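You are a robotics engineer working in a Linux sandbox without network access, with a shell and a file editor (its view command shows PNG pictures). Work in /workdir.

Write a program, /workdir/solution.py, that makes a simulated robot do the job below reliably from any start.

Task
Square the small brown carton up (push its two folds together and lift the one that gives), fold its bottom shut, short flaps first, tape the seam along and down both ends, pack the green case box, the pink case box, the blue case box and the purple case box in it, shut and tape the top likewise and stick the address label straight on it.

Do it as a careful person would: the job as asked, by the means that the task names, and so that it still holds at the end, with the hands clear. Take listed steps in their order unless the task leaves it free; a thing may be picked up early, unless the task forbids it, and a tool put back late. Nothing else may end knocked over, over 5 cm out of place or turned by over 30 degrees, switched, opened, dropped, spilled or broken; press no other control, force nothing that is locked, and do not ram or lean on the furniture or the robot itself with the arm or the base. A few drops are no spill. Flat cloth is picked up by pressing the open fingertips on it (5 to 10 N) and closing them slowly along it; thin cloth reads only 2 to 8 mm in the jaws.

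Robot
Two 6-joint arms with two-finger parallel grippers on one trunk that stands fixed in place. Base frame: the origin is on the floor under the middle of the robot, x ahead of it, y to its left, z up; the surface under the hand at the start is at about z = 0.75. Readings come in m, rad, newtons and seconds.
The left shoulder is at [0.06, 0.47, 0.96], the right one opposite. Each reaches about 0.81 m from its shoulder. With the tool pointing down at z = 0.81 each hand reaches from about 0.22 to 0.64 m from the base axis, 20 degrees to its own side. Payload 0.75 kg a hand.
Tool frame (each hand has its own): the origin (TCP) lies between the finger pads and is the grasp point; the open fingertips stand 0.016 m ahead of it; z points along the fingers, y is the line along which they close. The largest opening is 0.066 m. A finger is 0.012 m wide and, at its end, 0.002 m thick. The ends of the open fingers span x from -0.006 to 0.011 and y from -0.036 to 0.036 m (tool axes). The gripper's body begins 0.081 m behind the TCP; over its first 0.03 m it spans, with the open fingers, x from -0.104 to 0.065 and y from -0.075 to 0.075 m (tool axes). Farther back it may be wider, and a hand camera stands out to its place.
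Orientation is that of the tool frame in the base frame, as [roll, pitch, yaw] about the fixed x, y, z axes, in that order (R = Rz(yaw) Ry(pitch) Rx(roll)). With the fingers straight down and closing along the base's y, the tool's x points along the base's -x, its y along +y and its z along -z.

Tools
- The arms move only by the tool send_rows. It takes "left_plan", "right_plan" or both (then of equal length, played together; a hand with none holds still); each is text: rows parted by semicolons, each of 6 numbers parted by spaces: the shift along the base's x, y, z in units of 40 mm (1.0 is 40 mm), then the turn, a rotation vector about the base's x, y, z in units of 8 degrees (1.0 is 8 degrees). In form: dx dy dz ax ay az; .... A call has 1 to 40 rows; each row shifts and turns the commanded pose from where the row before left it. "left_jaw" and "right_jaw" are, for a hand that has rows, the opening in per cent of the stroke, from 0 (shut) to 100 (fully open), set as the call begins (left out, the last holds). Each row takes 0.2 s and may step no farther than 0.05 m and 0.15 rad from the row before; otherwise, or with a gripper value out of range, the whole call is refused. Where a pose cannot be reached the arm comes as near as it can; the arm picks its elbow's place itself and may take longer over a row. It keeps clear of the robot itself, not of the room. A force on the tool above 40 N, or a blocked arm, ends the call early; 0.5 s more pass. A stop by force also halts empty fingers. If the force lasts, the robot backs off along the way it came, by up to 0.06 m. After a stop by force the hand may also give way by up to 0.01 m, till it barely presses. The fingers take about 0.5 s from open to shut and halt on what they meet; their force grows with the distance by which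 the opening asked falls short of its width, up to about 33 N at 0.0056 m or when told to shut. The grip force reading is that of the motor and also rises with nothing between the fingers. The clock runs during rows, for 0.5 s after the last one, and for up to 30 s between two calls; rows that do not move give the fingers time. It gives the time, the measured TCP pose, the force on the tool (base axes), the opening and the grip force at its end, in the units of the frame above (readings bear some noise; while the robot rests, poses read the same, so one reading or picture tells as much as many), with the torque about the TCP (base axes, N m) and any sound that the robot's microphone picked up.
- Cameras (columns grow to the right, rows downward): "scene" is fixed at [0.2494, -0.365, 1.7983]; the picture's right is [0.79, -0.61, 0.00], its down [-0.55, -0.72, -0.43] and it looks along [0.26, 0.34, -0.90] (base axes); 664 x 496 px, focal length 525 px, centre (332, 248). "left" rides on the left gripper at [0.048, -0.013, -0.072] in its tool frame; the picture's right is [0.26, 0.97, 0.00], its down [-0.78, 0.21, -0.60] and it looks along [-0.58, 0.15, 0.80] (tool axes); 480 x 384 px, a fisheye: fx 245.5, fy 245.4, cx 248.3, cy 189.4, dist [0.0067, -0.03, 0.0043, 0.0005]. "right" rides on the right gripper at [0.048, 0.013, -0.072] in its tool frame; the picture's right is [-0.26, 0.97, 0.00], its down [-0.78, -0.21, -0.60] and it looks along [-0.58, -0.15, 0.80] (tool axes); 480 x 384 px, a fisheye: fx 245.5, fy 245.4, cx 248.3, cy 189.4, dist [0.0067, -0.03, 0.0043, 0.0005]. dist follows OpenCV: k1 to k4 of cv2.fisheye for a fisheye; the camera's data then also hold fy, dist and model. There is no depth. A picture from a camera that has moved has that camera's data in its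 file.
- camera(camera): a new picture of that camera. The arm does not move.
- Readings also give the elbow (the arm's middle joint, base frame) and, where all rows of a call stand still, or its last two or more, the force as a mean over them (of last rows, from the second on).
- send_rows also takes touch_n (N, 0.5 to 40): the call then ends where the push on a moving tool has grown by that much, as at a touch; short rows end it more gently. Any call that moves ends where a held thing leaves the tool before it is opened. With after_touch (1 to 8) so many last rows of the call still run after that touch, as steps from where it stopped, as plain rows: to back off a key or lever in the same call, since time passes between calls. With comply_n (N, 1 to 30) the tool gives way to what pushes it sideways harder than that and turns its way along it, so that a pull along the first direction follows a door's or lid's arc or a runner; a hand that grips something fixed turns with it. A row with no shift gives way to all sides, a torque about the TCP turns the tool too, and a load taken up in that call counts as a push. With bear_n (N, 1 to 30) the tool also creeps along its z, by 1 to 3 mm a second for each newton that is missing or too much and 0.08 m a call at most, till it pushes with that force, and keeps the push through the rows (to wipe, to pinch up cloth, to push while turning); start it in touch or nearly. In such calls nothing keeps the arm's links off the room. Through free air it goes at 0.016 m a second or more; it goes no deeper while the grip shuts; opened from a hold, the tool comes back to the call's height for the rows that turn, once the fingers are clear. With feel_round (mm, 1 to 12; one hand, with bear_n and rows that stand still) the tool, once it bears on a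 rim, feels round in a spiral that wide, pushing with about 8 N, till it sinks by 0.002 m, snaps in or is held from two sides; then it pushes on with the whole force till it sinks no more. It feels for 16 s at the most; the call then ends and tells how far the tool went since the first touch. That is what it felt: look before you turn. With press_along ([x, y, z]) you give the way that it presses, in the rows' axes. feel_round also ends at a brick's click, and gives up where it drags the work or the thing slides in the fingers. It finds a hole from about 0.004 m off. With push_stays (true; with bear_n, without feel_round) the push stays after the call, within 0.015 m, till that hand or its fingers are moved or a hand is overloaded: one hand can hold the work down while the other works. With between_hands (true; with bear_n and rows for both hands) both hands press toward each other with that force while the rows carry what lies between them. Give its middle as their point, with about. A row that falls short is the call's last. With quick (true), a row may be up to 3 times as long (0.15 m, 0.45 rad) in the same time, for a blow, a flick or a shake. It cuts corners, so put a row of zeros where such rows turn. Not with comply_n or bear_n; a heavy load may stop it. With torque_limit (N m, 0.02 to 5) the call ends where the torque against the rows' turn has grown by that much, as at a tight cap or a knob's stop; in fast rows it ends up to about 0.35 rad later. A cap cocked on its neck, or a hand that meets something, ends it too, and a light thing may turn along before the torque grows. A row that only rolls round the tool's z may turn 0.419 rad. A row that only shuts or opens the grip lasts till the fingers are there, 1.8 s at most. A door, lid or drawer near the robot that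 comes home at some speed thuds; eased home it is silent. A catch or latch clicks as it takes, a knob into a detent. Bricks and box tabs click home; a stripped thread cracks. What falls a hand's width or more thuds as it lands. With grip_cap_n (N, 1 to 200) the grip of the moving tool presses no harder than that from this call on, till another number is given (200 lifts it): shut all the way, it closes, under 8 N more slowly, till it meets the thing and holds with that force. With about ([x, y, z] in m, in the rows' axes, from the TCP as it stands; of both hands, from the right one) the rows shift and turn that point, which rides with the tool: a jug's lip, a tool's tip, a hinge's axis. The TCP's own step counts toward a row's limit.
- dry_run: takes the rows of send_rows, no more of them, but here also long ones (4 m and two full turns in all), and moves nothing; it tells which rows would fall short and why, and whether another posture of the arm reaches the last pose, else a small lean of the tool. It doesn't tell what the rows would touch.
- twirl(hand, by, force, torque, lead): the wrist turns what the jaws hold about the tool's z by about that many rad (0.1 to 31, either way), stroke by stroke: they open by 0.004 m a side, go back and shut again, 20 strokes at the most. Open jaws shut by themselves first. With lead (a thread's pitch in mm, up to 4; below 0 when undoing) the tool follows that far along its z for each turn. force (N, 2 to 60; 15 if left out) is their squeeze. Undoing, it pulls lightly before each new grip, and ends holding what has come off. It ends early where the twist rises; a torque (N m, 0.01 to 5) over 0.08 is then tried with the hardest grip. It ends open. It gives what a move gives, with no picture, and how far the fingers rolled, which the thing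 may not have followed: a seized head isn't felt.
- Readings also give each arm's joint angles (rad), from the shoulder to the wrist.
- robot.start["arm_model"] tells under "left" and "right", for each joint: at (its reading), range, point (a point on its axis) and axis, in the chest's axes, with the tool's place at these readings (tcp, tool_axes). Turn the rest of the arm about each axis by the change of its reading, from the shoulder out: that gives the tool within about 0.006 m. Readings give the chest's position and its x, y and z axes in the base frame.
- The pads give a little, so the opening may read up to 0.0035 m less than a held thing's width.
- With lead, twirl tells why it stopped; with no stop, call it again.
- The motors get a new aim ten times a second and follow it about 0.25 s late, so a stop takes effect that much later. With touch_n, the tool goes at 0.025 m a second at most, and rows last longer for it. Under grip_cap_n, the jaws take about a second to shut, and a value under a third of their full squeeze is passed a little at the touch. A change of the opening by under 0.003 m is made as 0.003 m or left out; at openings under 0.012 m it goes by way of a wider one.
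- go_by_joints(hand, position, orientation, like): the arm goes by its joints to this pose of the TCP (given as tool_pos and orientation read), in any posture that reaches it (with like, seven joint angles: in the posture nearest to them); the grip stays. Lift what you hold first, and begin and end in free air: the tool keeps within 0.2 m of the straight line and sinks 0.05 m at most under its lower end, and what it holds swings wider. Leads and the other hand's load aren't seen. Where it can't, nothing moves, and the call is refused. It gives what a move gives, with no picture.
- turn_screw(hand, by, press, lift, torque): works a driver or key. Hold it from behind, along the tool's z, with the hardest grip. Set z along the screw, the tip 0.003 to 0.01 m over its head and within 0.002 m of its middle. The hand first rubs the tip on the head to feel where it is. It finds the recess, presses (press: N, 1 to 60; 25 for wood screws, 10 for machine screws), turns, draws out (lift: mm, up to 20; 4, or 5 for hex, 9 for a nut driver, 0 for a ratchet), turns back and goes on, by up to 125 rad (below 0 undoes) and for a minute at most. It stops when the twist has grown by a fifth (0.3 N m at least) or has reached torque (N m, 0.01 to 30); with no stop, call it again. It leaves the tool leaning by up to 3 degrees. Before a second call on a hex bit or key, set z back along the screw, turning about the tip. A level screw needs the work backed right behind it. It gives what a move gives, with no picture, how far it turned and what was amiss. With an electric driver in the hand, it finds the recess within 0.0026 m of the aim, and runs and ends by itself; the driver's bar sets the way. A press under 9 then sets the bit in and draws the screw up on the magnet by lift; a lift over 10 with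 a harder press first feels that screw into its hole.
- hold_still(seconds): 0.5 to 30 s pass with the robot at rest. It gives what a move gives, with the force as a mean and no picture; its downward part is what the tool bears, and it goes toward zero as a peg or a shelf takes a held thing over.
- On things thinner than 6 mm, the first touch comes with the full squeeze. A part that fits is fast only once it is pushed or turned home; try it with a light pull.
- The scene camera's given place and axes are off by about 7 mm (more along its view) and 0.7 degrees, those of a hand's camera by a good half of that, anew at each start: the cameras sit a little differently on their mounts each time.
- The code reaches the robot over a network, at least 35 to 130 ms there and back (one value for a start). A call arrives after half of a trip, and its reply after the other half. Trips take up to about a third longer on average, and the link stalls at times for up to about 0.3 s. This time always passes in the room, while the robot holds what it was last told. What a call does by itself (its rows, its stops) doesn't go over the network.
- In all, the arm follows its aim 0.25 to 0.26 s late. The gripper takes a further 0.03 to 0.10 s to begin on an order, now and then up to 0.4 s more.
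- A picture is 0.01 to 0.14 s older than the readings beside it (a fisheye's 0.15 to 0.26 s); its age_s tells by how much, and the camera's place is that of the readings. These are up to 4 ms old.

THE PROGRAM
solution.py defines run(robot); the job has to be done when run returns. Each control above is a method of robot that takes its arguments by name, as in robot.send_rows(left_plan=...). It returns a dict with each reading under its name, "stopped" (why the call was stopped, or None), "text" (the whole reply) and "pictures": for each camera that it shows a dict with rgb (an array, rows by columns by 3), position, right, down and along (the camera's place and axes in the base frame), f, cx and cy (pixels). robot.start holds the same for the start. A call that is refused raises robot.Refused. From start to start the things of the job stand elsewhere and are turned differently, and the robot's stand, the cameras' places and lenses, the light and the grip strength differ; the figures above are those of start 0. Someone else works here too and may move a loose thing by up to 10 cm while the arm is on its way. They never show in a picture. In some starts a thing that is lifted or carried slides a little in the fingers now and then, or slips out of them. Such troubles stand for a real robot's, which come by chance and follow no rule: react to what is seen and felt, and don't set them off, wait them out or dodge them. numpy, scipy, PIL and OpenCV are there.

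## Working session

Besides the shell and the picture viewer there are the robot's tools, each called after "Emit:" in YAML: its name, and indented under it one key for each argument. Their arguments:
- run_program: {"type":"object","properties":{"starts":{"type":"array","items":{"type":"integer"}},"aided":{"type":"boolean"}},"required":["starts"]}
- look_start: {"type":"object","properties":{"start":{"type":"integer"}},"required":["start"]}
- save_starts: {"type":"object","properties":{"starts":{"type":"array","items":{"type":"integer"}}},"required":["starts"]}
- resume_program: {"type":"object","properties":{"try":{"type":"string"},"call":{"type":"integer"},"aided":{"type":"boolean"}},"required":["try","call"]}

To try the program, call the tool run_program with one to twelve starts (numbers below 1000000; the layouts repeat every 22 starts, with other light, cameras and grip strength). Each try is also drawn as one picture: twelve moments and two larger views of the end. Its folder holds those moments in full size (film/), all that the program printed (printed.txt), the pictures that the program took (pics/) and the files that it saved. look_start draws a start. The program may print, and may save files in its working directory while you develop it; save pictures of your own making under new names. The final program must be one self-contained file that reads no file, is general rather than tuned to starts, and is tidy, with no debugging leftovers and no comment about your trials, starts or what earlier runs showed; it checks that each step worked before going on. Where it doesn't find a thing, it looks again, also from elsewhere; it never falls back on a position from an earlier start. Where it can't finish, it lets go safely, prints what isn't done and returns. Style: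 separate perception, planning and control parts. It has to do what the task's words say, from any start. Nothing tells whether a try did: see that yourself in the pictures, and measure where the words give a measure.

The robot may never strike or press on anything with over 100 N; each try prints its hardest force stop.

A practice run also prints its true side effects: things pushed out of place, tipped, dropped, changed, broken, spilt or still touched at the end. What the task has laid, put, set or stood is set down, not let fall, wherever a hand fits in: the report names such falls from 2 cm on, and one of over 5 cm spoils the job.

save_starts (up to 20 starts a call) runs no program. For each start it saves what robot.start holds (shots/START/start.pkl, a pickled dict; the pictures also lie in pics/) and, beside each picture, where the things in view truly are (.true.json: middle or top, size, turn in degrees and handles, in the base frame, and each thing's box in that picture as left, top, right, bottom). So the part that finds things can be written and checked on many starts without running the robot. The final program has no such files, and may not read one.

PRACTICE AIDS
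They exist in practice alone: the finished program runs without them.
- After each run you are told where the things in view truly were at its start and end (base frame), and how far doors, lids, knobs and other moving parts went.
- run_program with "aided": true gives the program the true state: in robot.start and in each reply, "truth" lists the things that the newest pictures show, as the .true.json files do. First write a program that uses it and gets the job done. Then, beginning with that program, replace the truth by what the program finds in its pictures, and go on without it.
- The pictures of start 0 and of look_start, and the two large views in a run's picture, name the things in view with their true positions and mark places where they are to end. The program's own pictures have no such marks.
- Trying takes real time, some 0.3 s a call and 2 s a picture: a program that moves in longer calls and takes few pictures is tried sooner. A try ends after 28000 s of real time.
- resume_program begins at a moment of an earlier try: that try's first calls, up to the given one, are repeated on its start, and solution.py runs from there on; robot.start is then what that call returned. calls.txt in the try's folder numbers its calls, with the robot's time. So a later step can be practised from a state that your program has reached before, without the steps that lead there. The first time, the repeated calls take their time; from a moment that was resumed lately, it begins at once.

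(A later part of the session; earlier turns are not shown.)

```bash
cd /workdir && cat final/a_geometry.py final/f_looking.py
```

```text
"""Squares up a flat carton, tapes its bottom, packs four boxes, tapes its top and labels it.

Parts: geometry and the arm's model; perception (edge models fitted to pictures);
planning (hand poses and free ways); control (moves, presses); the steps of the job.
Lengths are in metres, angles in degrees unless they are joint angles or rotation vectors.
"""
import collections
import contextlib
import copy
import functools
import heapq
import itertools
import math
import re

import cv2
import numpy as np
from scipy.linalg import block_diag
from scipy.spatial.distance import cdist
from scipy.spatial.transform import Rotation

# ======================================================================================
# Geometry
# ======================================================================================

X, Y, Z = np.eye(3)
TABLE = 0.75
HANDS = ('left', 'right')
SIDE = {'left': 1, 'right': -1}
OTHER = {'left': 'right', 'right': 'left'}


class Trouble(Exception):
    """A step could not be done."""


def sin(a):
    return math.sin(math.radians(a))


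def cos(a):
    return math.cos(math.radians(a))


def norm(v):
    return float(np.linalg.norm(v))


def unit(v):
    return np.asarray(v, float) / norm(v)


def level(v):
    return unit([v[0], v[1], 0.0])


def heading(v):
    return math.degrees(math.atan2(v[1], v[0]))


def wrap(a, period=360.0):
    return (a + period / 2) % period - period / 2


def rx(a):
    return np.array([[1, 0, 0], [0, cos(a), -sin(a)], [0, sin(a), cos(a)]])


def ry(a):
    return np.array([[cos(a), 0, sin(a)], [0, 1, 0], [-sin(a), 0, cos(a)]])


def rz(a):
    return np.array([[cos(a), -sin(a), 0], [sin(a), cos(a), 0], [0, 0, 1]])


def turn(vector):
    return cv2.Rodrigues(np.asarray(vector, float))[0]


def rotvec(R):
    return Rotation.from_matrix(R).as_rotvec()


def frame(z, y):
    """Axes with the given z, and y as near to the given one as can be."""
    z = unit(z)
    y = unit(y - z * np.dot(y, z))
    return np.column_stack([np.cross(y, z), y, z])


def shifted(pose, by):
    return (pose[0] + by, *pose[1:])


def compose(outer, inner):
    return outer[0] + outer[1] @ inner[0], outer[1] @ inner[1]


def inverse(pose):
    return -pose[1].T @ pose[0], pose[1].T


# ---- The arms: six joints each, the last three meeting in the wrist ---------------------

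UPPER_ARM = np.array([0.06, 0.0, 0.30])
FOREARM = 0.30
WRIST_TO_TCP = 0.20
LINK_TO_TOOL = np.array([[0, 0, 1], [0, 1, 0], [-1, 0, 0.0]])
JOINT_MIN = np.array([-3.054, -1.815, 0.035, -3.054, -1.832, -3.054])
JOINT_MAX = np.array([3.054, 1.221, 3.106, 3.054, 2.199, 3.054])


def shoulder(hand):
    return np.array([0.06, 0.47 * SIDE[hand], 0.96])


def chain(hand, q):
    """The tool's pose, and a point on each joint's axis with that axis."""
    way = -SIDE[hand]
    a = np.degrees(q)
    R1 = rz(way * a[0])
    elbow = shoulder(hand) + R1 @ ry(a[1]) @ UPPER_ARM
    R3 = R1 @ ry(a[1] + a[2] - 90)
    wrist = elbow + R3[:, 0] * FOREARM
    R4 = R3 @ rx(way * a[3])
    R6 = R4 @ ry(a[4]) @ rx(way * a[5])
    points = np.array([shoulder(hand), shoulder(hand), elbow, wrist, wrist, wrist])
    axes = np.array([way * Z, R1[:, 1], R1[:, 1], way * R3[:, 0], R4[:, 1], way * R6[:, 0]])
    return (wrist + R6[:, 0] * WRIST_TO_TCP, R6 @ LINK_TO_TOOL), points, axes


def fk(hand, q):
    return chain(hand, q)[0]


def stretch(hand, pose):
    """How far the wrist is from the shoulder."""
    return norm(pose[0] - WRIST_TO_TCP * pose[1][:, 2] - shoulder(hand))


def ik(hand, pose):
    """All joint angles within range that give the pose, elbow up."""
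    p, R = pose
    way = -SIDE[hand]
    w = p - WRIST_TO_TCP * R[:, 2] - shoulder(hand)
    out, far, upper = math.hypot(w[0], w[1]), norm(w), norm(UPPER_ARM)
    if not 0.05 < far < upper + FOREARM:
        return []
    rise = math.atan2(w[2], out) + math.acos((upper ** 2 + far ** 2 - FOREARM ** 2) / (2 * upper * far))
    q2 = math.pi / 2 - rise - math.atan2(UPPER_ARM[0], UPPER_ARM[2])
    dip = math.atan2(upper * math.sin(rise) - w[2], out - upper * math.cos(rise))
    M = (rz(heading(w)) @ ry(math.degrees(dip))).T @ R @ LINK_TO_TOOL.T
    found = []
    for g in (1, -1):
        q = np.array([way * math.radians(heading(w)), q2, dip + math.pi / 2 - q2,
                      way * math.atan2(g * M[1, 0], -g * M[2, 0]),
                      g * math.acos(np.clip(M[0, 0], -1, 1)),
                      way * math.atan2(g * M[0, 1], g * M[0, 2])])
        if (q >= JOINT_MIN).all() and (q <= JOINT_MAX).all():
            found.append(q)
    return found


# ======================================================================================
# Looking about
# ======================================================================================

PARKED = {'left': np.array([-0.05, -0.6, 1.8, 0, 1.7, 0]), 'right': np.array([-0.15, -0.6, 1.8, 0, 1.7, 0])}
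# Views over the table: x and y of the spot looked at, then the camera's distance, bearing, elevation and roll.
ROUND = {'left': [(0.46, 0.22, 0.40, 150, 70, 0), (0.60, 0.10, 0.42, 160, 48, 25), (0.42, -0.04, 0.40, 95, 48, -30),
                  (0.42, 0.14, 0.36, 70, 66, -35), (0.46, 0.06, 0.38, 175, 58, 45)],
         'right': [(0.50, -0.48, 0.42, 180, 68, 0), (0.60, -0.16, 0.42, 200, 48, -25), (0.42, -0.04, 0.40, 265, 48, 30),
                   (0.44, -0.24, 0.36, 290, 66, 35), (0.48, -0.40, 0.38, 160, 58, -45)]}
OVER_THE_SIDE = (0.44, 0.52, 0.36, 180, 72, 0)
LYING_DOUBT = np.array([0.004, 0.004, 0, 3, 0, 0])


class Scout:
    """Takes the pictures that keep the estimate up to date. `lying` names the things that lie on the table."""

    def __init__(self, body):
        self.body, self.world, self.lying, self.view = body, body.world, set(BUILD), None
        self.surveyed = False

    def look(self, camera, sought=None):
        """Takes in a picture, looks in it for things that aren't where they were, and gives the verdicts."""
        self.view = self.body.view(camera)
        verdict = self.world.learn(self.view)
        lost = [name for name in sorted(self.lying)
                if name not in self.world or (verdict[name] is False and (camera == 'scene' or name == sought))]
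        trusted = camera == 'scene' or self.surveyed or any(verdict.values())
        if trusted and sum(self.world.find(self.view, name) for name in lost):
            verdict = self.world.learn(self.view)
        if verdict.get('gun') and not self.surveyed:
            self.world.wall = self.world['gun'][1] - WALL_BEYOND_GUN
        return verdict

    def park(self, *hands):
        for arm in (self.body.arms[hand] for hand in hands):
            rest = PARKED[arm.hand] if arm.load is None else arm.load.rest
            if rest is not None and np.abs(arm.goal - rest).max() > 0.01:
                self.body.travel(arm.hand, rest)

    def look_from(self, hand, x, y, distance, bearing, elevation, roll, height=TABLE, sought=None):
        def make(more, steeper):
            return [looking(hand, np.array([x, y, height]), distance + more, bearing, elevation + steeper, roll)]

        options = [(10 * more + 0.02 * abs(steeper), more, steeper) for more in (0, 0.04, 0.09) for steeper in (0, -10, 10)]
        try:
            self.body.approach(hand, make, options, WIDE, least=0.03)
        except NoRoom:
            return {}
        self.body.move(rest=0.4, jaws={hand: WIDE})
        return self.look(hand, sought)

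    def survey(self):
        """Finds all things, and learns from them how the cameras and the joints are off."""
        self.park(*HANDS)
        self.look('scene')
        for _ in range(2):
            for hand in HANDS:
                for spot in ROUND[hand]:
                    self.look_from(hand, *spot)
                self.park(hand)
            self.look('scene')
            missing = [name for name in BUILD if name not in self.world]
            if not missing and max(self.world.unsure(hand) for hand in HANDS) < 1.0:
                break
        if missing:
            raise Trouble('not found: ' + ', '.join(missing))
        self.surveyed = True

    def sees(self, name, doubt, *cameras):
        """Doubts a thing's numbers anew and tells whether any of the cameras finds it there."""
        self.world.expect(name, self.world[name], doubt)
        return any([self.look(camera, name).get(name) for camera in cameras])

    def locate(self, name, doubt=LYING_DOUBT):
        """Makes sure where a thing is: from above, then with free hands out of the way, then with their cameras."""
        if self.sees(name, doubt, 'scene'):
            return
        self.park(*HANDS)
        if self.sees(name, 2.5 * np.array(doubt), 'scene'):
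            return
        self.search(name)

    def search(self, name):
        """Looks all over the table for a thing: from above, and then with the free hands' cameras."""
        if name != 'carton':
            self.world.forget(name)
            if self.look('scene').get(name):
                return
        for hand in [hand for hand in HANDS if self.body.arms[hand].load is None]:
            spots = [OVER_THE_SIDE] * (hand == 'left' and name in COLOURS) + ROUND[hand]
            seen = any(self.look_from(hand, *spot, sought=name).get(name) for spot in spots)
            self.park(hand)
            if seen and self.look('scene').get(name) is not False:
                return
        raise Trouble(f'not found: {name}')

    def _from_sides(self):
        """Has each free hand look at the carton from its own side. Gives the views."""
        views = []
        for hand in [hand for hand in HANDS if self.body.arms[hand].load is None]:
            x, y, height = Carton(self.world['carton']).middle
            if self.look_from(hand, x, y, 0.34, 118 * SIDE[hand], 38, 0, height + 0.03):
                views.append(self.view)
        return views

    def examine(self, doubt):
        """Finds the carton from above, and then looks at it from the sides. Gives the views."""
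        self.locate('carton', np.maximum(doubt, carton_doubt(place=0.025, yaw=6)))
        return [self.view] + self._from_sides()

    def verify(self, expected, doubt):
        """Takes the hands off the carton and makes sure from above that it is in the expected state, and where."""
        self.world.expect('carton', expected.numbers, doubt)
        self.park(*HANDS)
        best, fitted = self.world.recognise([self.body.view('scene')], expected.after_mishap(), 0.015)
        if np.abs(fitted[best].numbers - expected.numbers).max() > 25:
            raise Trouble('the carton has not come out as it should')
        self.locate('carton', doubt)

    def take_stock(self):
        """After trouble: finds out where the carton is and in what state."""
        self.park(*HANDS)
        world, doubt = self.world, carton_doubt(place=0.008, yaw=3)
        states = Carton(world['carton']).after_mishap()
        views = [self.body.view('scene')]
        best, fitted = world.recognise(views, states, 0.04)
        world.expect('carton', fitted[best].numbers, doubt)
        states = [state.but(place=found.middle[:2], yaw=found.yaw) for state, found in zip(states, fitted)]
        best, fitted = world.recognise(views + self._from_sides(), states, 0.01)
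        world.expect('carton', fitted[best].numbers, doubt)
        self.park(*HANDS)
        self.look('scene')
```

```bash
cd /workdir && cat final/g_boxes.py final/i_folding.py
```

```text
# ======================================================================================
# The steps: moving the boxes
# ======================================================================================

BOX_GRIP, BOX_WEIGHT = 12, 0.8
GAP_UNDER_BOX = 0.008
PACKING_TILT = 19
FLAT_THICKNESS = 0.008
HELD_DOUBT = (0.005, 0.001, 0.005, 2.5, 7, 2.5)
LEANS = (0, -15, 15, -30, 30, -45, 45, -55, 55)
CARRYING_LAZINESS = 0.6


def box_grip(lean, flip, skew=0):
    """The tool's pose in a box's frame: the jaws close on its long sides, a little above its middle."""
    return with_tip((0, 0, 0.002), rx(skew) @ ry(lean) @ frame(-Z, flip * Y))


def backed(pose, back, up=0.0):
    return shifted(pose, Z * up - pose[1][:, 2] * back)


def corners(shape):
    p = shape.panels
    return np.concatenate([p[:, 0] + a * p[:, 1] + b * p[:, 2] for a in (0, 0.25, 0.5, 0.75, 1) for b in (0, 0.5, 1)])


class Skill:
    """What the steps have in common."""

    def __init__(self, body, scout):
        self.body, self.scout, self.world, self.arms = body, scout, body.world, body.arms

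    @property
    def carton(self):
        return Carton(self.world['carton'])

    @property
    def doubt(self):
        """How far the standing carton's numbers may be off."""
        upper = self.carton.upper
        return carton_doubt(place=0.008, yaw=3, shear=4 if upper.max() < 45 else 1.5, upper=2 * (upper.min() < 85))

    def refine(self, doubt, *cameras):
        """With the hands near it: makes sure that the carton is still there, and takes up its place more closely."""
        before = self.carton
        if not self.scout.sees('carton', doubt, *cameras) or norm(self.carton.middle - before.middle) > 0.014:
            raise Trouble('the carton is not where it was')

    def confirm(self):
        """Makes sure, as far as the arms let it be seen from above, that the carton has not been moved."""
        trial = copy.deepcopy(self.world)
        trial.expect('carton', trial['carton'], carton_doubt(place=0.006, yaw=2))
        if trial.learn(self.body.view('scene'))['carton'] is False or norm(trial['carton'][:2] - self.carton.middle[:2]) > 0.009:
            raise Trouble('the carton is not where it was')

    def still_there(self, name, before, *cameras, leave=None):
        """Tells whether a thing that a hand is about to take still lies as it did. If not, it is found anew;
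        before that, `leave` names a hand and the pose to which it draws back."""
        seen = self.scout.sees(name, LYING_DOUBT, *cameras)
        now = self.world[name]
        if seen and norm(now[:2] - before[:2]) < 0.015 and abs(wrap(now[3] - before[3])) < 7:
            return True
        if leave:
            self.body.move(**dict([leave]))
        if not seen:
            self.scout.locate(name)
        return False

    def reach_in(self, hand, pose, back):
        """Lowers the open fingers about a thing. Where they land on something instead, the hand draws back."""
        self.body.move(0.03, **{hand: pose})
        if self.arms[hand].lag[2] > 0.008:
            self.body.move(**{hand: back})
            return False
        self.body.settle(hand, within=0.0025, tries=2)
        return True

    def holding(self, hand, pose):
        """The tool's pose at which the held thing has that pose."""
        return compose(pose, inverse(self.arms[hand].load.pose))

    def _lost(self, hand):
        """Tells whether the load has left the fingers; if so, it is to be looked for on the table."""
        arm = self.arms[hand]
        if arm.load is None or arm.load.name == 'label' or arm.gap > 0.015:
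            return False
        self.scout.lying.add(arm.load.name)
        self.world.fallen.add(arm.load.name)
        arm.load = None
        return True

    def _check_grip(self, hand):
        if self._lost(hand):
            raise Trouble(f'the {hand} hand has lost what it held')

    def check_load(self, hand, camera=None, doubt=HELD_DOUBT, backdrop=None):
        """Makes sure that the hand still holds its load. Takes up how that lies in the fingers, and tells whether it could."""
        self.body.move(**{hand: []}, rest=0.4)
        self._check_grip(hand)
        arm = self.arms[hand]
        load = arm.load
        pose = fit_held(self.body.view(camera or hand), load.shape, compose(arm.pose, load.pose), inverse(load.pose)[0], doubt, backdrop)
        if pose is not None:
            load.pose = compose(inverse(arm.pose), pose)
        return pose is not None

    def back_off(self, hand):
        """Ends any push, lets go of what is no load, and draws the hand back by the clearest of a few ways."""
        body, arm = self.body, self.arms[hand]
        body.move(**{hand: []}, rest=1.0)
        self._lost(hand)
        if np.abs(arm.joints - PARKED[hand]).max() < 0.2:
            return
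        arm.goal, arm.trim = arm.joints, np.zeros(6)
        body.move(0.03, **{hand: arm.goal}, jaws={hand: max(arm.opening, min(arm.gap + 0.014, WIDE))} if arm.load is None else {}, rest=0.4)
        room, here = body.room(hand), arm.wanted
        ways = [nearest(hand, backed(here, back, up), arm.goal) for back, up in ((0.05, 0.01), (0.04, 0.03), (0.02, 0.05), (0, 0.06))]
        ways = [q for q in ways if q is not None and np.abs(q - arm.goal).max() < 0.8]
        if ways:
            body.move(0.03, **{hand: max(ways, key=lambda q: room.clearance(q) + room.clearance((q + arm.goal) / 2))})

    def drag(self, hand, name, spot, goal, force, opening):
        """Presses the fingertips on a spot of a thing's top and slides it to the goal (x, y, yaw). They grip the
        better, the steeper they stand."""
        now = self.world[name]
        middle, swing = np.r_[now[:2], 0], goal[2] - now[3]

        def make(bearing, pitch, roll, push=0):
            axes = pointing(rz(bearing) @ X, pitch, roll)
            path = [with_tip(middle + share * np.r_[goal[:2] - now[:2], 0] + rz(share * swing) @ (spot - middle),
                             rz(share * swing) @ axes) for share in (0, 0.5, 1)]
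            way = np.r_[unit(goal[:2] - now[:2]) * 0.3, -1]
            on = [(*shifted(pose, Z * (0.004 + 0.005 * cos(pitch))), push * (way if k else -Z)) for k, pose in enumerate(path)]
            return [shifted(path[0], Z * 0.04), shifted(path[0], Z * 0.015), *on, shifted(path[-1], Z * 0.04)]

        options = [((90 - pitch) / 15, bearing, pitch, roll) for bearing in range(-90, 91, 15)
                   for pitch in (88, 78, 68, 60, 53, 46) for roll in (0, 180)]
        arguments = self.body.approach(hand, make, options, opening, without=[name])
        poses = make(*arguments, force)
        self.body.move(**{hand: poses[1]})
        self.body.settle(hand)
        self.body.move(0.03, **{hand: poses[2]}, rest=0.4)
        self.body.move(0.04, 15, **{hand: poses[3:5]}, rest=0.4)
        self.body.move(0.04, **{hand: [(*self.arms[hand].pose, -0.5 * force * Z), shifted(self.arms[hand].pose, Z * 0.05)]})
        now[[0, 1, 3]] = goal
        return now


class Boxes(Skill):
    """Picks boxes up and sets them down."""

    def __init__(self, body, scout):
        super().__init__(body, scout)
        self.packed, self.origins, self.awkward = set(), {}, set()
        self.slots, self.tidy = [(-1, -1), (-1, 1), (1, -1), (1, 1)], True

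    def _to_box(self, colour, lean, flip, skew):
        grip = compose(rigid_pose(self.world[colour]), box_grip(lean, flip, skew))
        return [backed(grip, 0.03, 0.025), backed(grip, 0.005, 0.022), grip, shifted(grip, Z * 0.06)]

    @staticmethod
    def _to_place(held, numbers):
        down = compose(rigid_pose(numbers), inverse(held))
        return [shifted(down, Z * 0.06), shifted(down, Z * GAP_UNDER_BOX)]

    def _grips_to(self, hand, colour, places):
        """The grips by which the hand can take the box up and set it down at one of the places. Those cost
        least that need little turning of the joints in between, which keeps the box low and steady."""
        room, grips = self.body.room(hand, [colour, OTHER[hand]], WIDE), []
        for lean, flip in itertools.product(LEANS, (1, -1)):
            with contextlib.suppress(NoRoom):
                skews = [(abs(lean) / 90 + abs(skew) / 15, lean, flip, skew) for skew in (0, -9, 9)]
                grip, q, cost = choose(room, functools.partial(self._to_box, colour), skews, PARKED[hand], 0.002)
                setting_down = functools.partial(self._to_place, inverse(box_grip(lean, flip)))
                grips.append((cost + choose(room, setting_down, places, q, 0.005, laziness=CARRYING_LAZINESS)[2], *grip))
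        return grips

    def pick(self, hand, colour, grips):
        """Takes the box up by one of those grips; tells whether it lay there and is held now."""
        body, arm = self.body, self.arms[hand]
        before = self.world[colour]
        grip = body.approach(hand, functools.partial(self._to_box, colour), grips, WIDE, 0.002, without=[colour])
        body.settle(hand, within=0.003, tries=1)
        if not self.still_there(colour, before, hand, 'scene'):
            return False
        poses = self._to_box(colour, *grip)
        body.move(**{hand: poses[1]})
        body.settle(hand)
        if not (self.still_there(colour, self.world[colour], hand, leave=(hand, poses[0])) and self.reach_in(hand, poses[2], poses[0])):
            return False
        body.move(jaws={hand: 0}, grip=BOX_GRIP, rest=1.2)
        if abs(arm.gap - before[6]) > 0.005:
            widths = [width for width in BOX[1:] if abs(arm.gap - width) <= 0.005]
            body.move(jaws={hand: WIDE}, rest=0.6)
            body.move(**{hand: poses[3]})
            if widths:
                # From afar a box on its broad side and one on its narrow side can look alike; the jaws tell.
                self.world.expect(colour, resting_box(*self.world[colour][[0, 1, 3]], widths[0], before[4]), 2 * LYING_DOUBT)
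                return False
            self.world.forget(colour)
            self.world.fallen.add(colour)
            raise Trouble(f'the {colour} box was not gripped')
        held = compose(inverse(arm.pose), rigid_pose(self.world[colour]))
        arm.load = Load(colour, (held[0] * [1, 0, 1], box_grip(*grip[:2])[1].T), Shape.block((0, 0, 0), box_size(before[6]), colour),
                        box_balls(before[6]), BOX_WEIGHT)
        self.origins[colour] = self.world[colour]
        self.world.forget(colour)
        self.scout.lying.discard(colour)
        body.move(**{hand: poses[3]}, rest=0.6)
        self._check_grip(hand)
        return True

    def put(self, hand, places):
        """Sets the held box on the table at the best of the places, each a cost and the box's numbers."""
        body, arm = self.body, self.arms[hand]
        make = functools.partial(self._to_place, arm.load.pose)
        (numbers,), q, _ = choose(body.room(hand, opening=WIDE), make, places, arm.goal, 0.002, laziness=CARRYING_LAZINESS)
        body.travel(hand, q)
        above, near = make(numbers)
        body.move(**{hand: near})
        body.settle(hand, within=0.003, tries=1)
        body.move(0.03, **{hand: shifted(near, -Z * (GAP_UNDER_BOX + 0.002))})
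        self._check_grip(hand)
        body.move(jaws={hand: WIDE}, rest=0.6)
        self.world.expect(arm.load.name, numbers, LYING_DOUBT)
        self.scout.lying.add(arm.load.name)
        arm.load = None
        body.move(**{hand: above})

    def _places(self, hand, colour):
        """Free places for a box: aside for the left hand, and between the hands for the right one.
        The flat carton serves as a place, too."""
        if hand == 'left':
            spots = [(4 * abs(x - 0.4) + 3 * y, x, y) for x in (0.33, 0.40, 0.47, 0.54) for y in (0.44, 0.50, 0.56, 0.62)]
        else:
            spots = [(6 * abs(y - 0.02), x, y) for x in (0.34, 0.38, 0.42) for y in np.arange(-0.04, 0.13, 0.03)]
        others = [name for name in self.world.things if name not in (colour, 'carton')]
        width = (self.world if colour in self.world else self.origins)[colour][6]
        shape, card, places = Shape.joined([self.world.shape(name) for name in others]), self.world.shape('carton'), []
        for (cost, x, y), swing in itertools.product(spots, (0, -15, 15) if hand == 'left' else range(-90, 90, 15)):
            box = resting_box(x, y, heading([x, y, 0] - shoulder('left')) + swing, width)
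            points = corners(BUILD[colour](box))
            to_card = card.distance(points[points[:, 2] < TABLE + 0.001] + Z * FLAT_THICKNESS)
            if (shape.distance(points).min() > 0.018 and all(norm(self.world[name][:2] - [x, y]) > 0.115 for name in others)
                    and (to_card.min() > 0.018 or to_card.max() < 0.006)):
                box[2] += FLAT_THICKNESS * (to_card.max() < 0.006)
                places += [(cost + abs(swing) / 60, box + [0, 0, 0, half, 0, 0, 0]) for half in (0, 180)]
        return places

    def _draw_near(self, colour):
        """Slides a box that no hand can grip toward a shoulder and away from other things, as far as there is room."""
        now, tried = self.world[colour], []
        others = Shape.joined([self.world.shape(name) for name in self.world.things if name != colour])
        points, axes = corners(self.world.shape(colour)), rigid_pose(now)[1]
        for hand, bearing in itertools.product(HANDS, range(-100, 101, 20)):
            away = (now[:3] - shoulder(hand)) * [1, 1, 0]
            way = -rz(bearing) @ unit(away)
            spot = now[:3] + Z * (now[2] - TABLE) + axes[:, 0] * 0.025 * (way @ axes[:, 0])
            for length in np.arange(0.02, 0.17, 0.02):
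                gap, line = others.distance(points + way * length).min(), away + way * length
                if gap < min(0.012, others.distance(points).min()) or now[0] + way[0] * length < 0.35:
                    break
                reach = norm(line) - 0.1 * abs(cos(now[3] - heading(line))) ** 3
                cost = max(reach, 0.53) + 0.1 * length + 0.5 * norm(away) + max(0, 0.05 - gap)
                tried.append((cost, hand, spot, np.r_[(now[:3] + way * length)[:2], now[3]]))
        self.scout.park(*HANDS)
        for _, hand, spot, goal in sorted(tried, key=lambda t: t[0])[:30]:
            with contextlib.suppress(NoRoom):
                self.world.expect(colour, self.drag(hand, colour, spot, goal, 5, 0), 3 * LYING_DOUBT)
                self.scout.park(hand)
                return self.scout.locate(colour, 3 * LYING_DOUBT)
        raise Trouble(f'the {colour} box cannot be reached')

    def in_way(self, depth=1.0):
        """The boxes on the table, less far ahead than `depth`, that don't lie ready at the left side yet."""
        boxes = {colour: self.world[colour] for colour in COLOURS if colour in self.world}
        return sorted((colour for colour, box in boxes.items() if box[0] < depth and (box[1] < 0.39 or box[4] or colour in self.awkward)),
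                      key=lambda colour: -boxes[colour][1])

    def clear_away(self, colours):
        """Brings one of those boxes a stage nearer to its place at the left side."""
        for hand, colour in itertools.product(HANDS, colours):
            places = self._places(hand, colour)
            grips = self._grips_to(hand, colour, places)
            if grips:
                self.scout.park(OTHER[hand])
                if self.pick(hand, colour, grips):
                    self.put(hand, places)
                    self.awkward.discard(colour)
                    self.scout.look('scene')
                return
        self._draw_near(colours[0])

    def set_down_held(self):
        for hand, arm in self.arms.items():
            if arm.load is not None and arm.load.name in COLOURS:
                self.put(hand, self._places(hand, arm.load.name) + [(9, self.origins[arm.load.name])])

    def _into_slot(self, slot, width, held, half):
        """The way down into a corner of the carton. The box is tilted so that the hand stays between the flaps."""
        carton, poses = self.carton, []
        height = TABLE + 2 * CARD + box_size(width) @ [0, sin(PACKING_TILT), cos(PACKING_TILT)] / 2
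        for along, near, up, tilt in ((0.04, 0.02, 0.20, 0.3), (0.058, 0.032, 0.125, 1), (0.058, 0.030, 0.075, 1),
                                      (0.058, 0.028, 0.04, 1), (0.058, 0.032, GAP_UNDER_BOX, 1)):
            middle = np.r_[carton.at(along * slot[0], near * slot[1], 0)[:2], height + up]
            axes = rz(carton.yaw + 90) @ rx(PACKING_TILT * tilt * slot[1]) @ rz(half)
            poses.append(compose((middle, axes), inverse(held)))
        return poses

    def pack(self, colour):
        """Sets a box into the next corner of the open carton."""
        body, arm, ways, slot = self.body, self.arms['left'], [(0, 0), (0, 180)], self.slots[0]
        width = self.world[colour][6]
        room = Room('left', hand_balls('left', width + 0.008), [self.carton.shape], self.world.wall)

        def fitting(lean):
            make = functools.partial(self._into_slot, slot, width, inverse(box_grip(lean, 1)))
            try:
                return choose(room, make, ways, PARKED['left'], 0, 0.008)[2]
            except NoRoom:
                return np.inf

        costs = {lean: fitting(lean) + abs(lean) / 60 for lean in range(-30, 31, 6)}
        grips = [(cost, lean * flip, flip, 0) for lean, cost in costs.items() if cost < np.inf for flip in (1, -1)]
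        if not grips:
            raise NoRoom('the left hand finds no way into the carton')
        try:
            if not self.pick('left', colour, grips):
                return
        except NoRoom:
            return self.awkward.add(colour)
        self.scout.locate('carton', STANDING_DOUBT * carton_doubt(place=1, yaw=1))
        room = body.room('left', COLOURS, width + 0.002)
        (half,), q, _ = choose(room, functools.partial(self._into_slot, slot, width, arm.load.pose), ways, arm.goal, -0.003, 0.008)
        body.travel('left', q)
        self.check_load('left')
        self.confirm()
        poses = self._into_slot(slot, width, arm.load.pose, half)
        try:
            self._lower_inside(poses)
            self._check_grip('left')
            body.move(jaws={'left': width + 0.010}, rest=0.8)
            arm.load = None
            self.packed.add(colour)
            self.slots.remove(slot)
        finally:
            body.move(0.05, left=[pose for pose in poses[::-1] if pose[0][2] > arm.pose[0][2]] or poses[0])

    def _lower_inside(self, poses):
        """Where a fallen box may lie in the way, the hand feels its way down and stops on it."""
        body, arm = self.body, self.arms['left']
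        body.move(left=poses[:2])
        body.settle('left')
        floor = shifted(poses[-1], -Z * (GAP_UNDER_BOX + 0.001))
        if self.tidy:
            body.move(0.04, left=poses[2:])
            body.settle('left', within=0.003, tries=1)
            body.move(0.02, left=floor)
        else:
            body.move(0.04, left=poses[2])
            for share in np.linspace(0.1, 1, 10):
                if arm.lag[2] < 0.006:
                    body.move(0.02, left=between(poses[2], floor, share))

    def look_inside(self):
        """A box that has slipped from the fingers into the open carton counts as packed, in the nearest corner."""
        carton, lost = self.carton, self.world.fallen & set(COLOURS) - self.packed
        if not lost or carton.roll or carton.lower.min() < 45:
            return
        for bearing in (90, 150):
            self.scout.look_from('left', *carton.middle[:2], 0.34, bearing, 80, 0, TABLE + BOX[2])
            for colour in lost - self.packed:
                spot = box_inside(self.scout.view, carton, colour)
                if spot is not None:
                    self.world.forget(colour)
                    self.scout.lying.discard(colour)
                    self.packed.add(colour)
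                    self.slots.remove(max(self.slots, key=lambda slot: spot @ slot))
                    self.tidy = False
        self.scout.park('left')

# ======================================================================================
# The steps: folding the flaps
# ======================================================================================

END_FLAP = {'left': LEFT, 'right': RIGHT}
FOLDED_DOUBT = carton_doubt(place=0.008, yaw=3, shear=2, upper=2)
SET_SHARE = 0.6
SETTING_TIME = 12


class Folding(Skill):
    """Creased card springs back, and the light carton slides from any push that nothing balances. So the flaps
    are bent in pairs or with the carton pressed down, and held until the creases have set."""

    def _inspect(self, expected, **more):
        """Takes the hands off and measures how the carton has come out."""
        self.world.expect('carton', expected.numbers, FOLDED_DOUBT)
        self.scout.park(*HANDS)
        views = self.scout.examine(FOLDED_DOUBT + carton_doubt(**more))
        if self.world.recognise(views, self.carton.after_mishap(), 0.01)[0]:
            raise Trouble('the flaps have not come out as they should')

    def short_flaps(self, deepest):
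        """Bends both short flaps far in at once, so that they come to rest nearly level."""
        body = self.body
        self.scout.examine(STANDING_DOUBT / 2)

        def push(hand, angle, gap=0.0, force=3.5):
            tip, normal = self.carton.on_flap(END_FLAP[hand], angle, 0.062, 0.0035 + gap)
            way = -level(self.carton.out[END_FLAP[hand]])
            return (*with_tip(tip, pointing(way, np.interp(angle, (0, 90, 140), (40, 48, 61)))), -normal * force * (gap == 0))

        def both(*steps, speed=0.05, rest=0.0):
            body.move(speed, rest=rest, **{hand: [push(hand, *step) for step in steps] for hand in HANDS})

        first = self.carton.upper[[LEFT, RIGHT]].min()
        for hand in HANDS:
            body.approach(hand, lambda: [push(hand, first, 0.022), push(hand, deepest)], [(0,)], 0, without=['carton'])
        self.confirm()
        both((first, 0.012))
        body.settle(*HANDS)
        if first < 30:
            both((first, 0, 0), (15,), (30,), (45,), (60,), (45, 0, 1), (28, 0, 0), (45,))
        both(*[(angle,) for angle in np.linspace(max(first, 60), deepest, 6)], rest=0.4)
        body.wait(SETTING_TIME)
        both((deepest - 15, 0, 2), (100, 0, 1), (80, 0, 0), (60, 0.02), (40, 0.04))
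        self._inspect(self.carton.but(short=SET_SHARE * deepest, shear=0), short=6)
        if self.carton.upper[[LEFT, RIGHT]].min() < SET_SHARE * deepest - 14:
            raise Trouble('the short flaps did not stay down')

    def _fork(self, inset, height, roll, opening=WIDE, force=0.0):
        """The left hand astride the near flap's end: one fingertip is over the short flap, the other outside."""
        carton = self.carton
        tip = carton.at(HALF_LENGTH - inset, HALF_WIDTH - 0.042 - roll * 4e-5, LONG_RIM + height)
        return (*with_tip(tip, pointing(-carton.along, 30, -roll), opening / 2 + 0.001), -Z * force)

    def _thumb(self, height, force=0.0, inset=0.028):
        """The right fingertips over the short flap at their end."""
        carton = self.carton
        return (*with_tip(carton.at(inset - HALF_LENGTH, -0.025, LONG_RIM + height), pointing(carton.along, 34)), -Z * force)

    def bend_near_flap(self):
        """Both hands press the short flaps down while the left one rolls the near flap in over them."""
        body, fork, thumb = self.body, self._fork, self._thumb
        rolls = (35, 48, 60, 75, 90, 102)
        body.approach('right', lambda: [thumb(0.05), thumb(-0.008)], [(0,)], 0, without=['carton'])
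        body.approach('left', lambda: [fork(-0.02, 0.06, 15), fork(0.028, 0, 25), *[fork(0.028, 0, roll) for roll in rolls],
                                       fork(-0.045, 0.02, 75)], [(0,)], WIDE, without=['carton'])
        self.confirm()
        body.move(left=[fork(-0.01, 0.05, 15), fork(0.022, 0.035, 15)], right=[thumb(0.04), thumb(0.035)])
        body.settle(*HANDS)
        body.move(0.04, left=[fork(0.028, 0.006, 20), fork(0.028, -0.004, 25, force=15)], right=[thumb(0.006), thumb(-0.007, 12)])
        body.move(0.05, 20, left=[fork(0.028, -0.004, roll, force=15) for roll in rolls])
        for opening in (0.057, 0.048, 0.040):
            body.move(jaws={'left': opening}, left=fork(0.028, -0.004, rolls[-1], opening, 15), grip=200, rest=0.4)
        body.wait(8)
        body.move(right=thumb(-0.007, 16), left=fork(0.028, -0.002, 98, 0.040, 2))
        body.move(jaws={'left': WIDE}, left=fork(0.028, 0.005, 90), rest=0.4)
        body.move(left=[fork(0, 0.008, 82), fork(-0.045, 0.02, 75)])
        body.move(0.04, right=[thumb(-0.002), thumb(0.03, 0, 0.01), thumb(0.05, 0, -0.03)])
        self._inspect(self.carton.but(upper=[87, 39, 87, self.carton.upper[FAR]]), upper=[0, 6, 0, 0])
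        if self.carton.upper[NEAR] < 26:
            raise Trouble('the near flap did not bend')

    def long_flaps(self):
        """The left hand shuts the near flap while the right one stops the carton by the far flap. Then the left
        hand presses the carton down while the right one shuts the far flap."""
        body, before, flaps = self.body, self.carton, {'left': NEAR, 'right': FAR}

        def way(hand, steps, yaw, pitch, roll):
            """Each step: the angles of the near and the far flap, the gap to them, and the pushes on them."""
            poses, carton = [], self.carton
            for near, far, gap, *forces in steps:
                angle, force = (near, forces[0]) if hand == 'left' else (far, forces[1])
                tip, normal = carton.on_flap(flaps[hand], max(angle, carton.upper[flaps[hand]]), 0.055, 0.002 + gap)
                axes = pointing(rz(yaw) @ carton.along * -SIDE[hand], pitch, roll)
                balance = carton.near * forces[1] * cos(far) * (hand == 'left' and near == 90)
                poses.append((*with_tip(tip + carton.along * 0.006 * SIDE[hand], axes), -normal * force - balance))
            return poses

        def both(*steps):
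            body.move(0.04, **{hand: way(hand, steps, *chosen[hand]) for hand in HANDS})

        options = {'left': [(0, yaw, pitch, roll) for yaw in (30, 45) for pitch in (42, 50) for roll in (70, -70)],
                   'right': [(0, 20, 42, 0), (0.3, 20, 46, 0), (1.5, 10, 50, 50), (2.5, 0, 50, 50)]}
        passed = [(*step, 0, 0) for step in ((0, 0, 0.03), (0, 0, 0), (90, 0, 0), (90, 25, 0), (90, 50, 0), (90, 90, 0), (50, 50, 0.02))]
        shapes = [before.but(long=np.maximum(step[:2], before.upper[[NEAR, FAR]])).shape for step in passed]
        chosen = {}
        for hand in HANDS:
            make = functools.partial(way, hand, passed)
            fit = clear_options(hand, make, options[hand], shapes, 0, 0.006, 0.06)
            chosen[hand] = body.approach(hand, make, fit, 0, without=['carton'])
        self.confirm()
        both((0, 0, 0.018, 0, 0))
        body.settle(*HANDS)
        both((0, 0, 0, 0, 0), *[(angle, 2, 0, angle / 20, 1.5) for angle in range(50, 91, 10)], (90, 2, 0, 14, 1.5))
        both(*[(90, angle, 0, 14, 5.5) for angle in range(10, 91, 10)], (90, 90, 0, 8, 8))
        body.wait(SETTING_TIME)
        both(*[(angle, angle, gap, force, force)
               for angle, gap, force in ((90, 0, 5), (78, 0, 3), (66, 0, 1.5), (54, 0.002, 0), (48, 0.025, 0))])
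        self._inspect(self.carton.but(short=88, long=SET_SHARE * 90), long=3)
        if self.carton.upper[[NEAR, FAR]].min() < 44:
            raise Trouble('the long flaps did not stay down')
```

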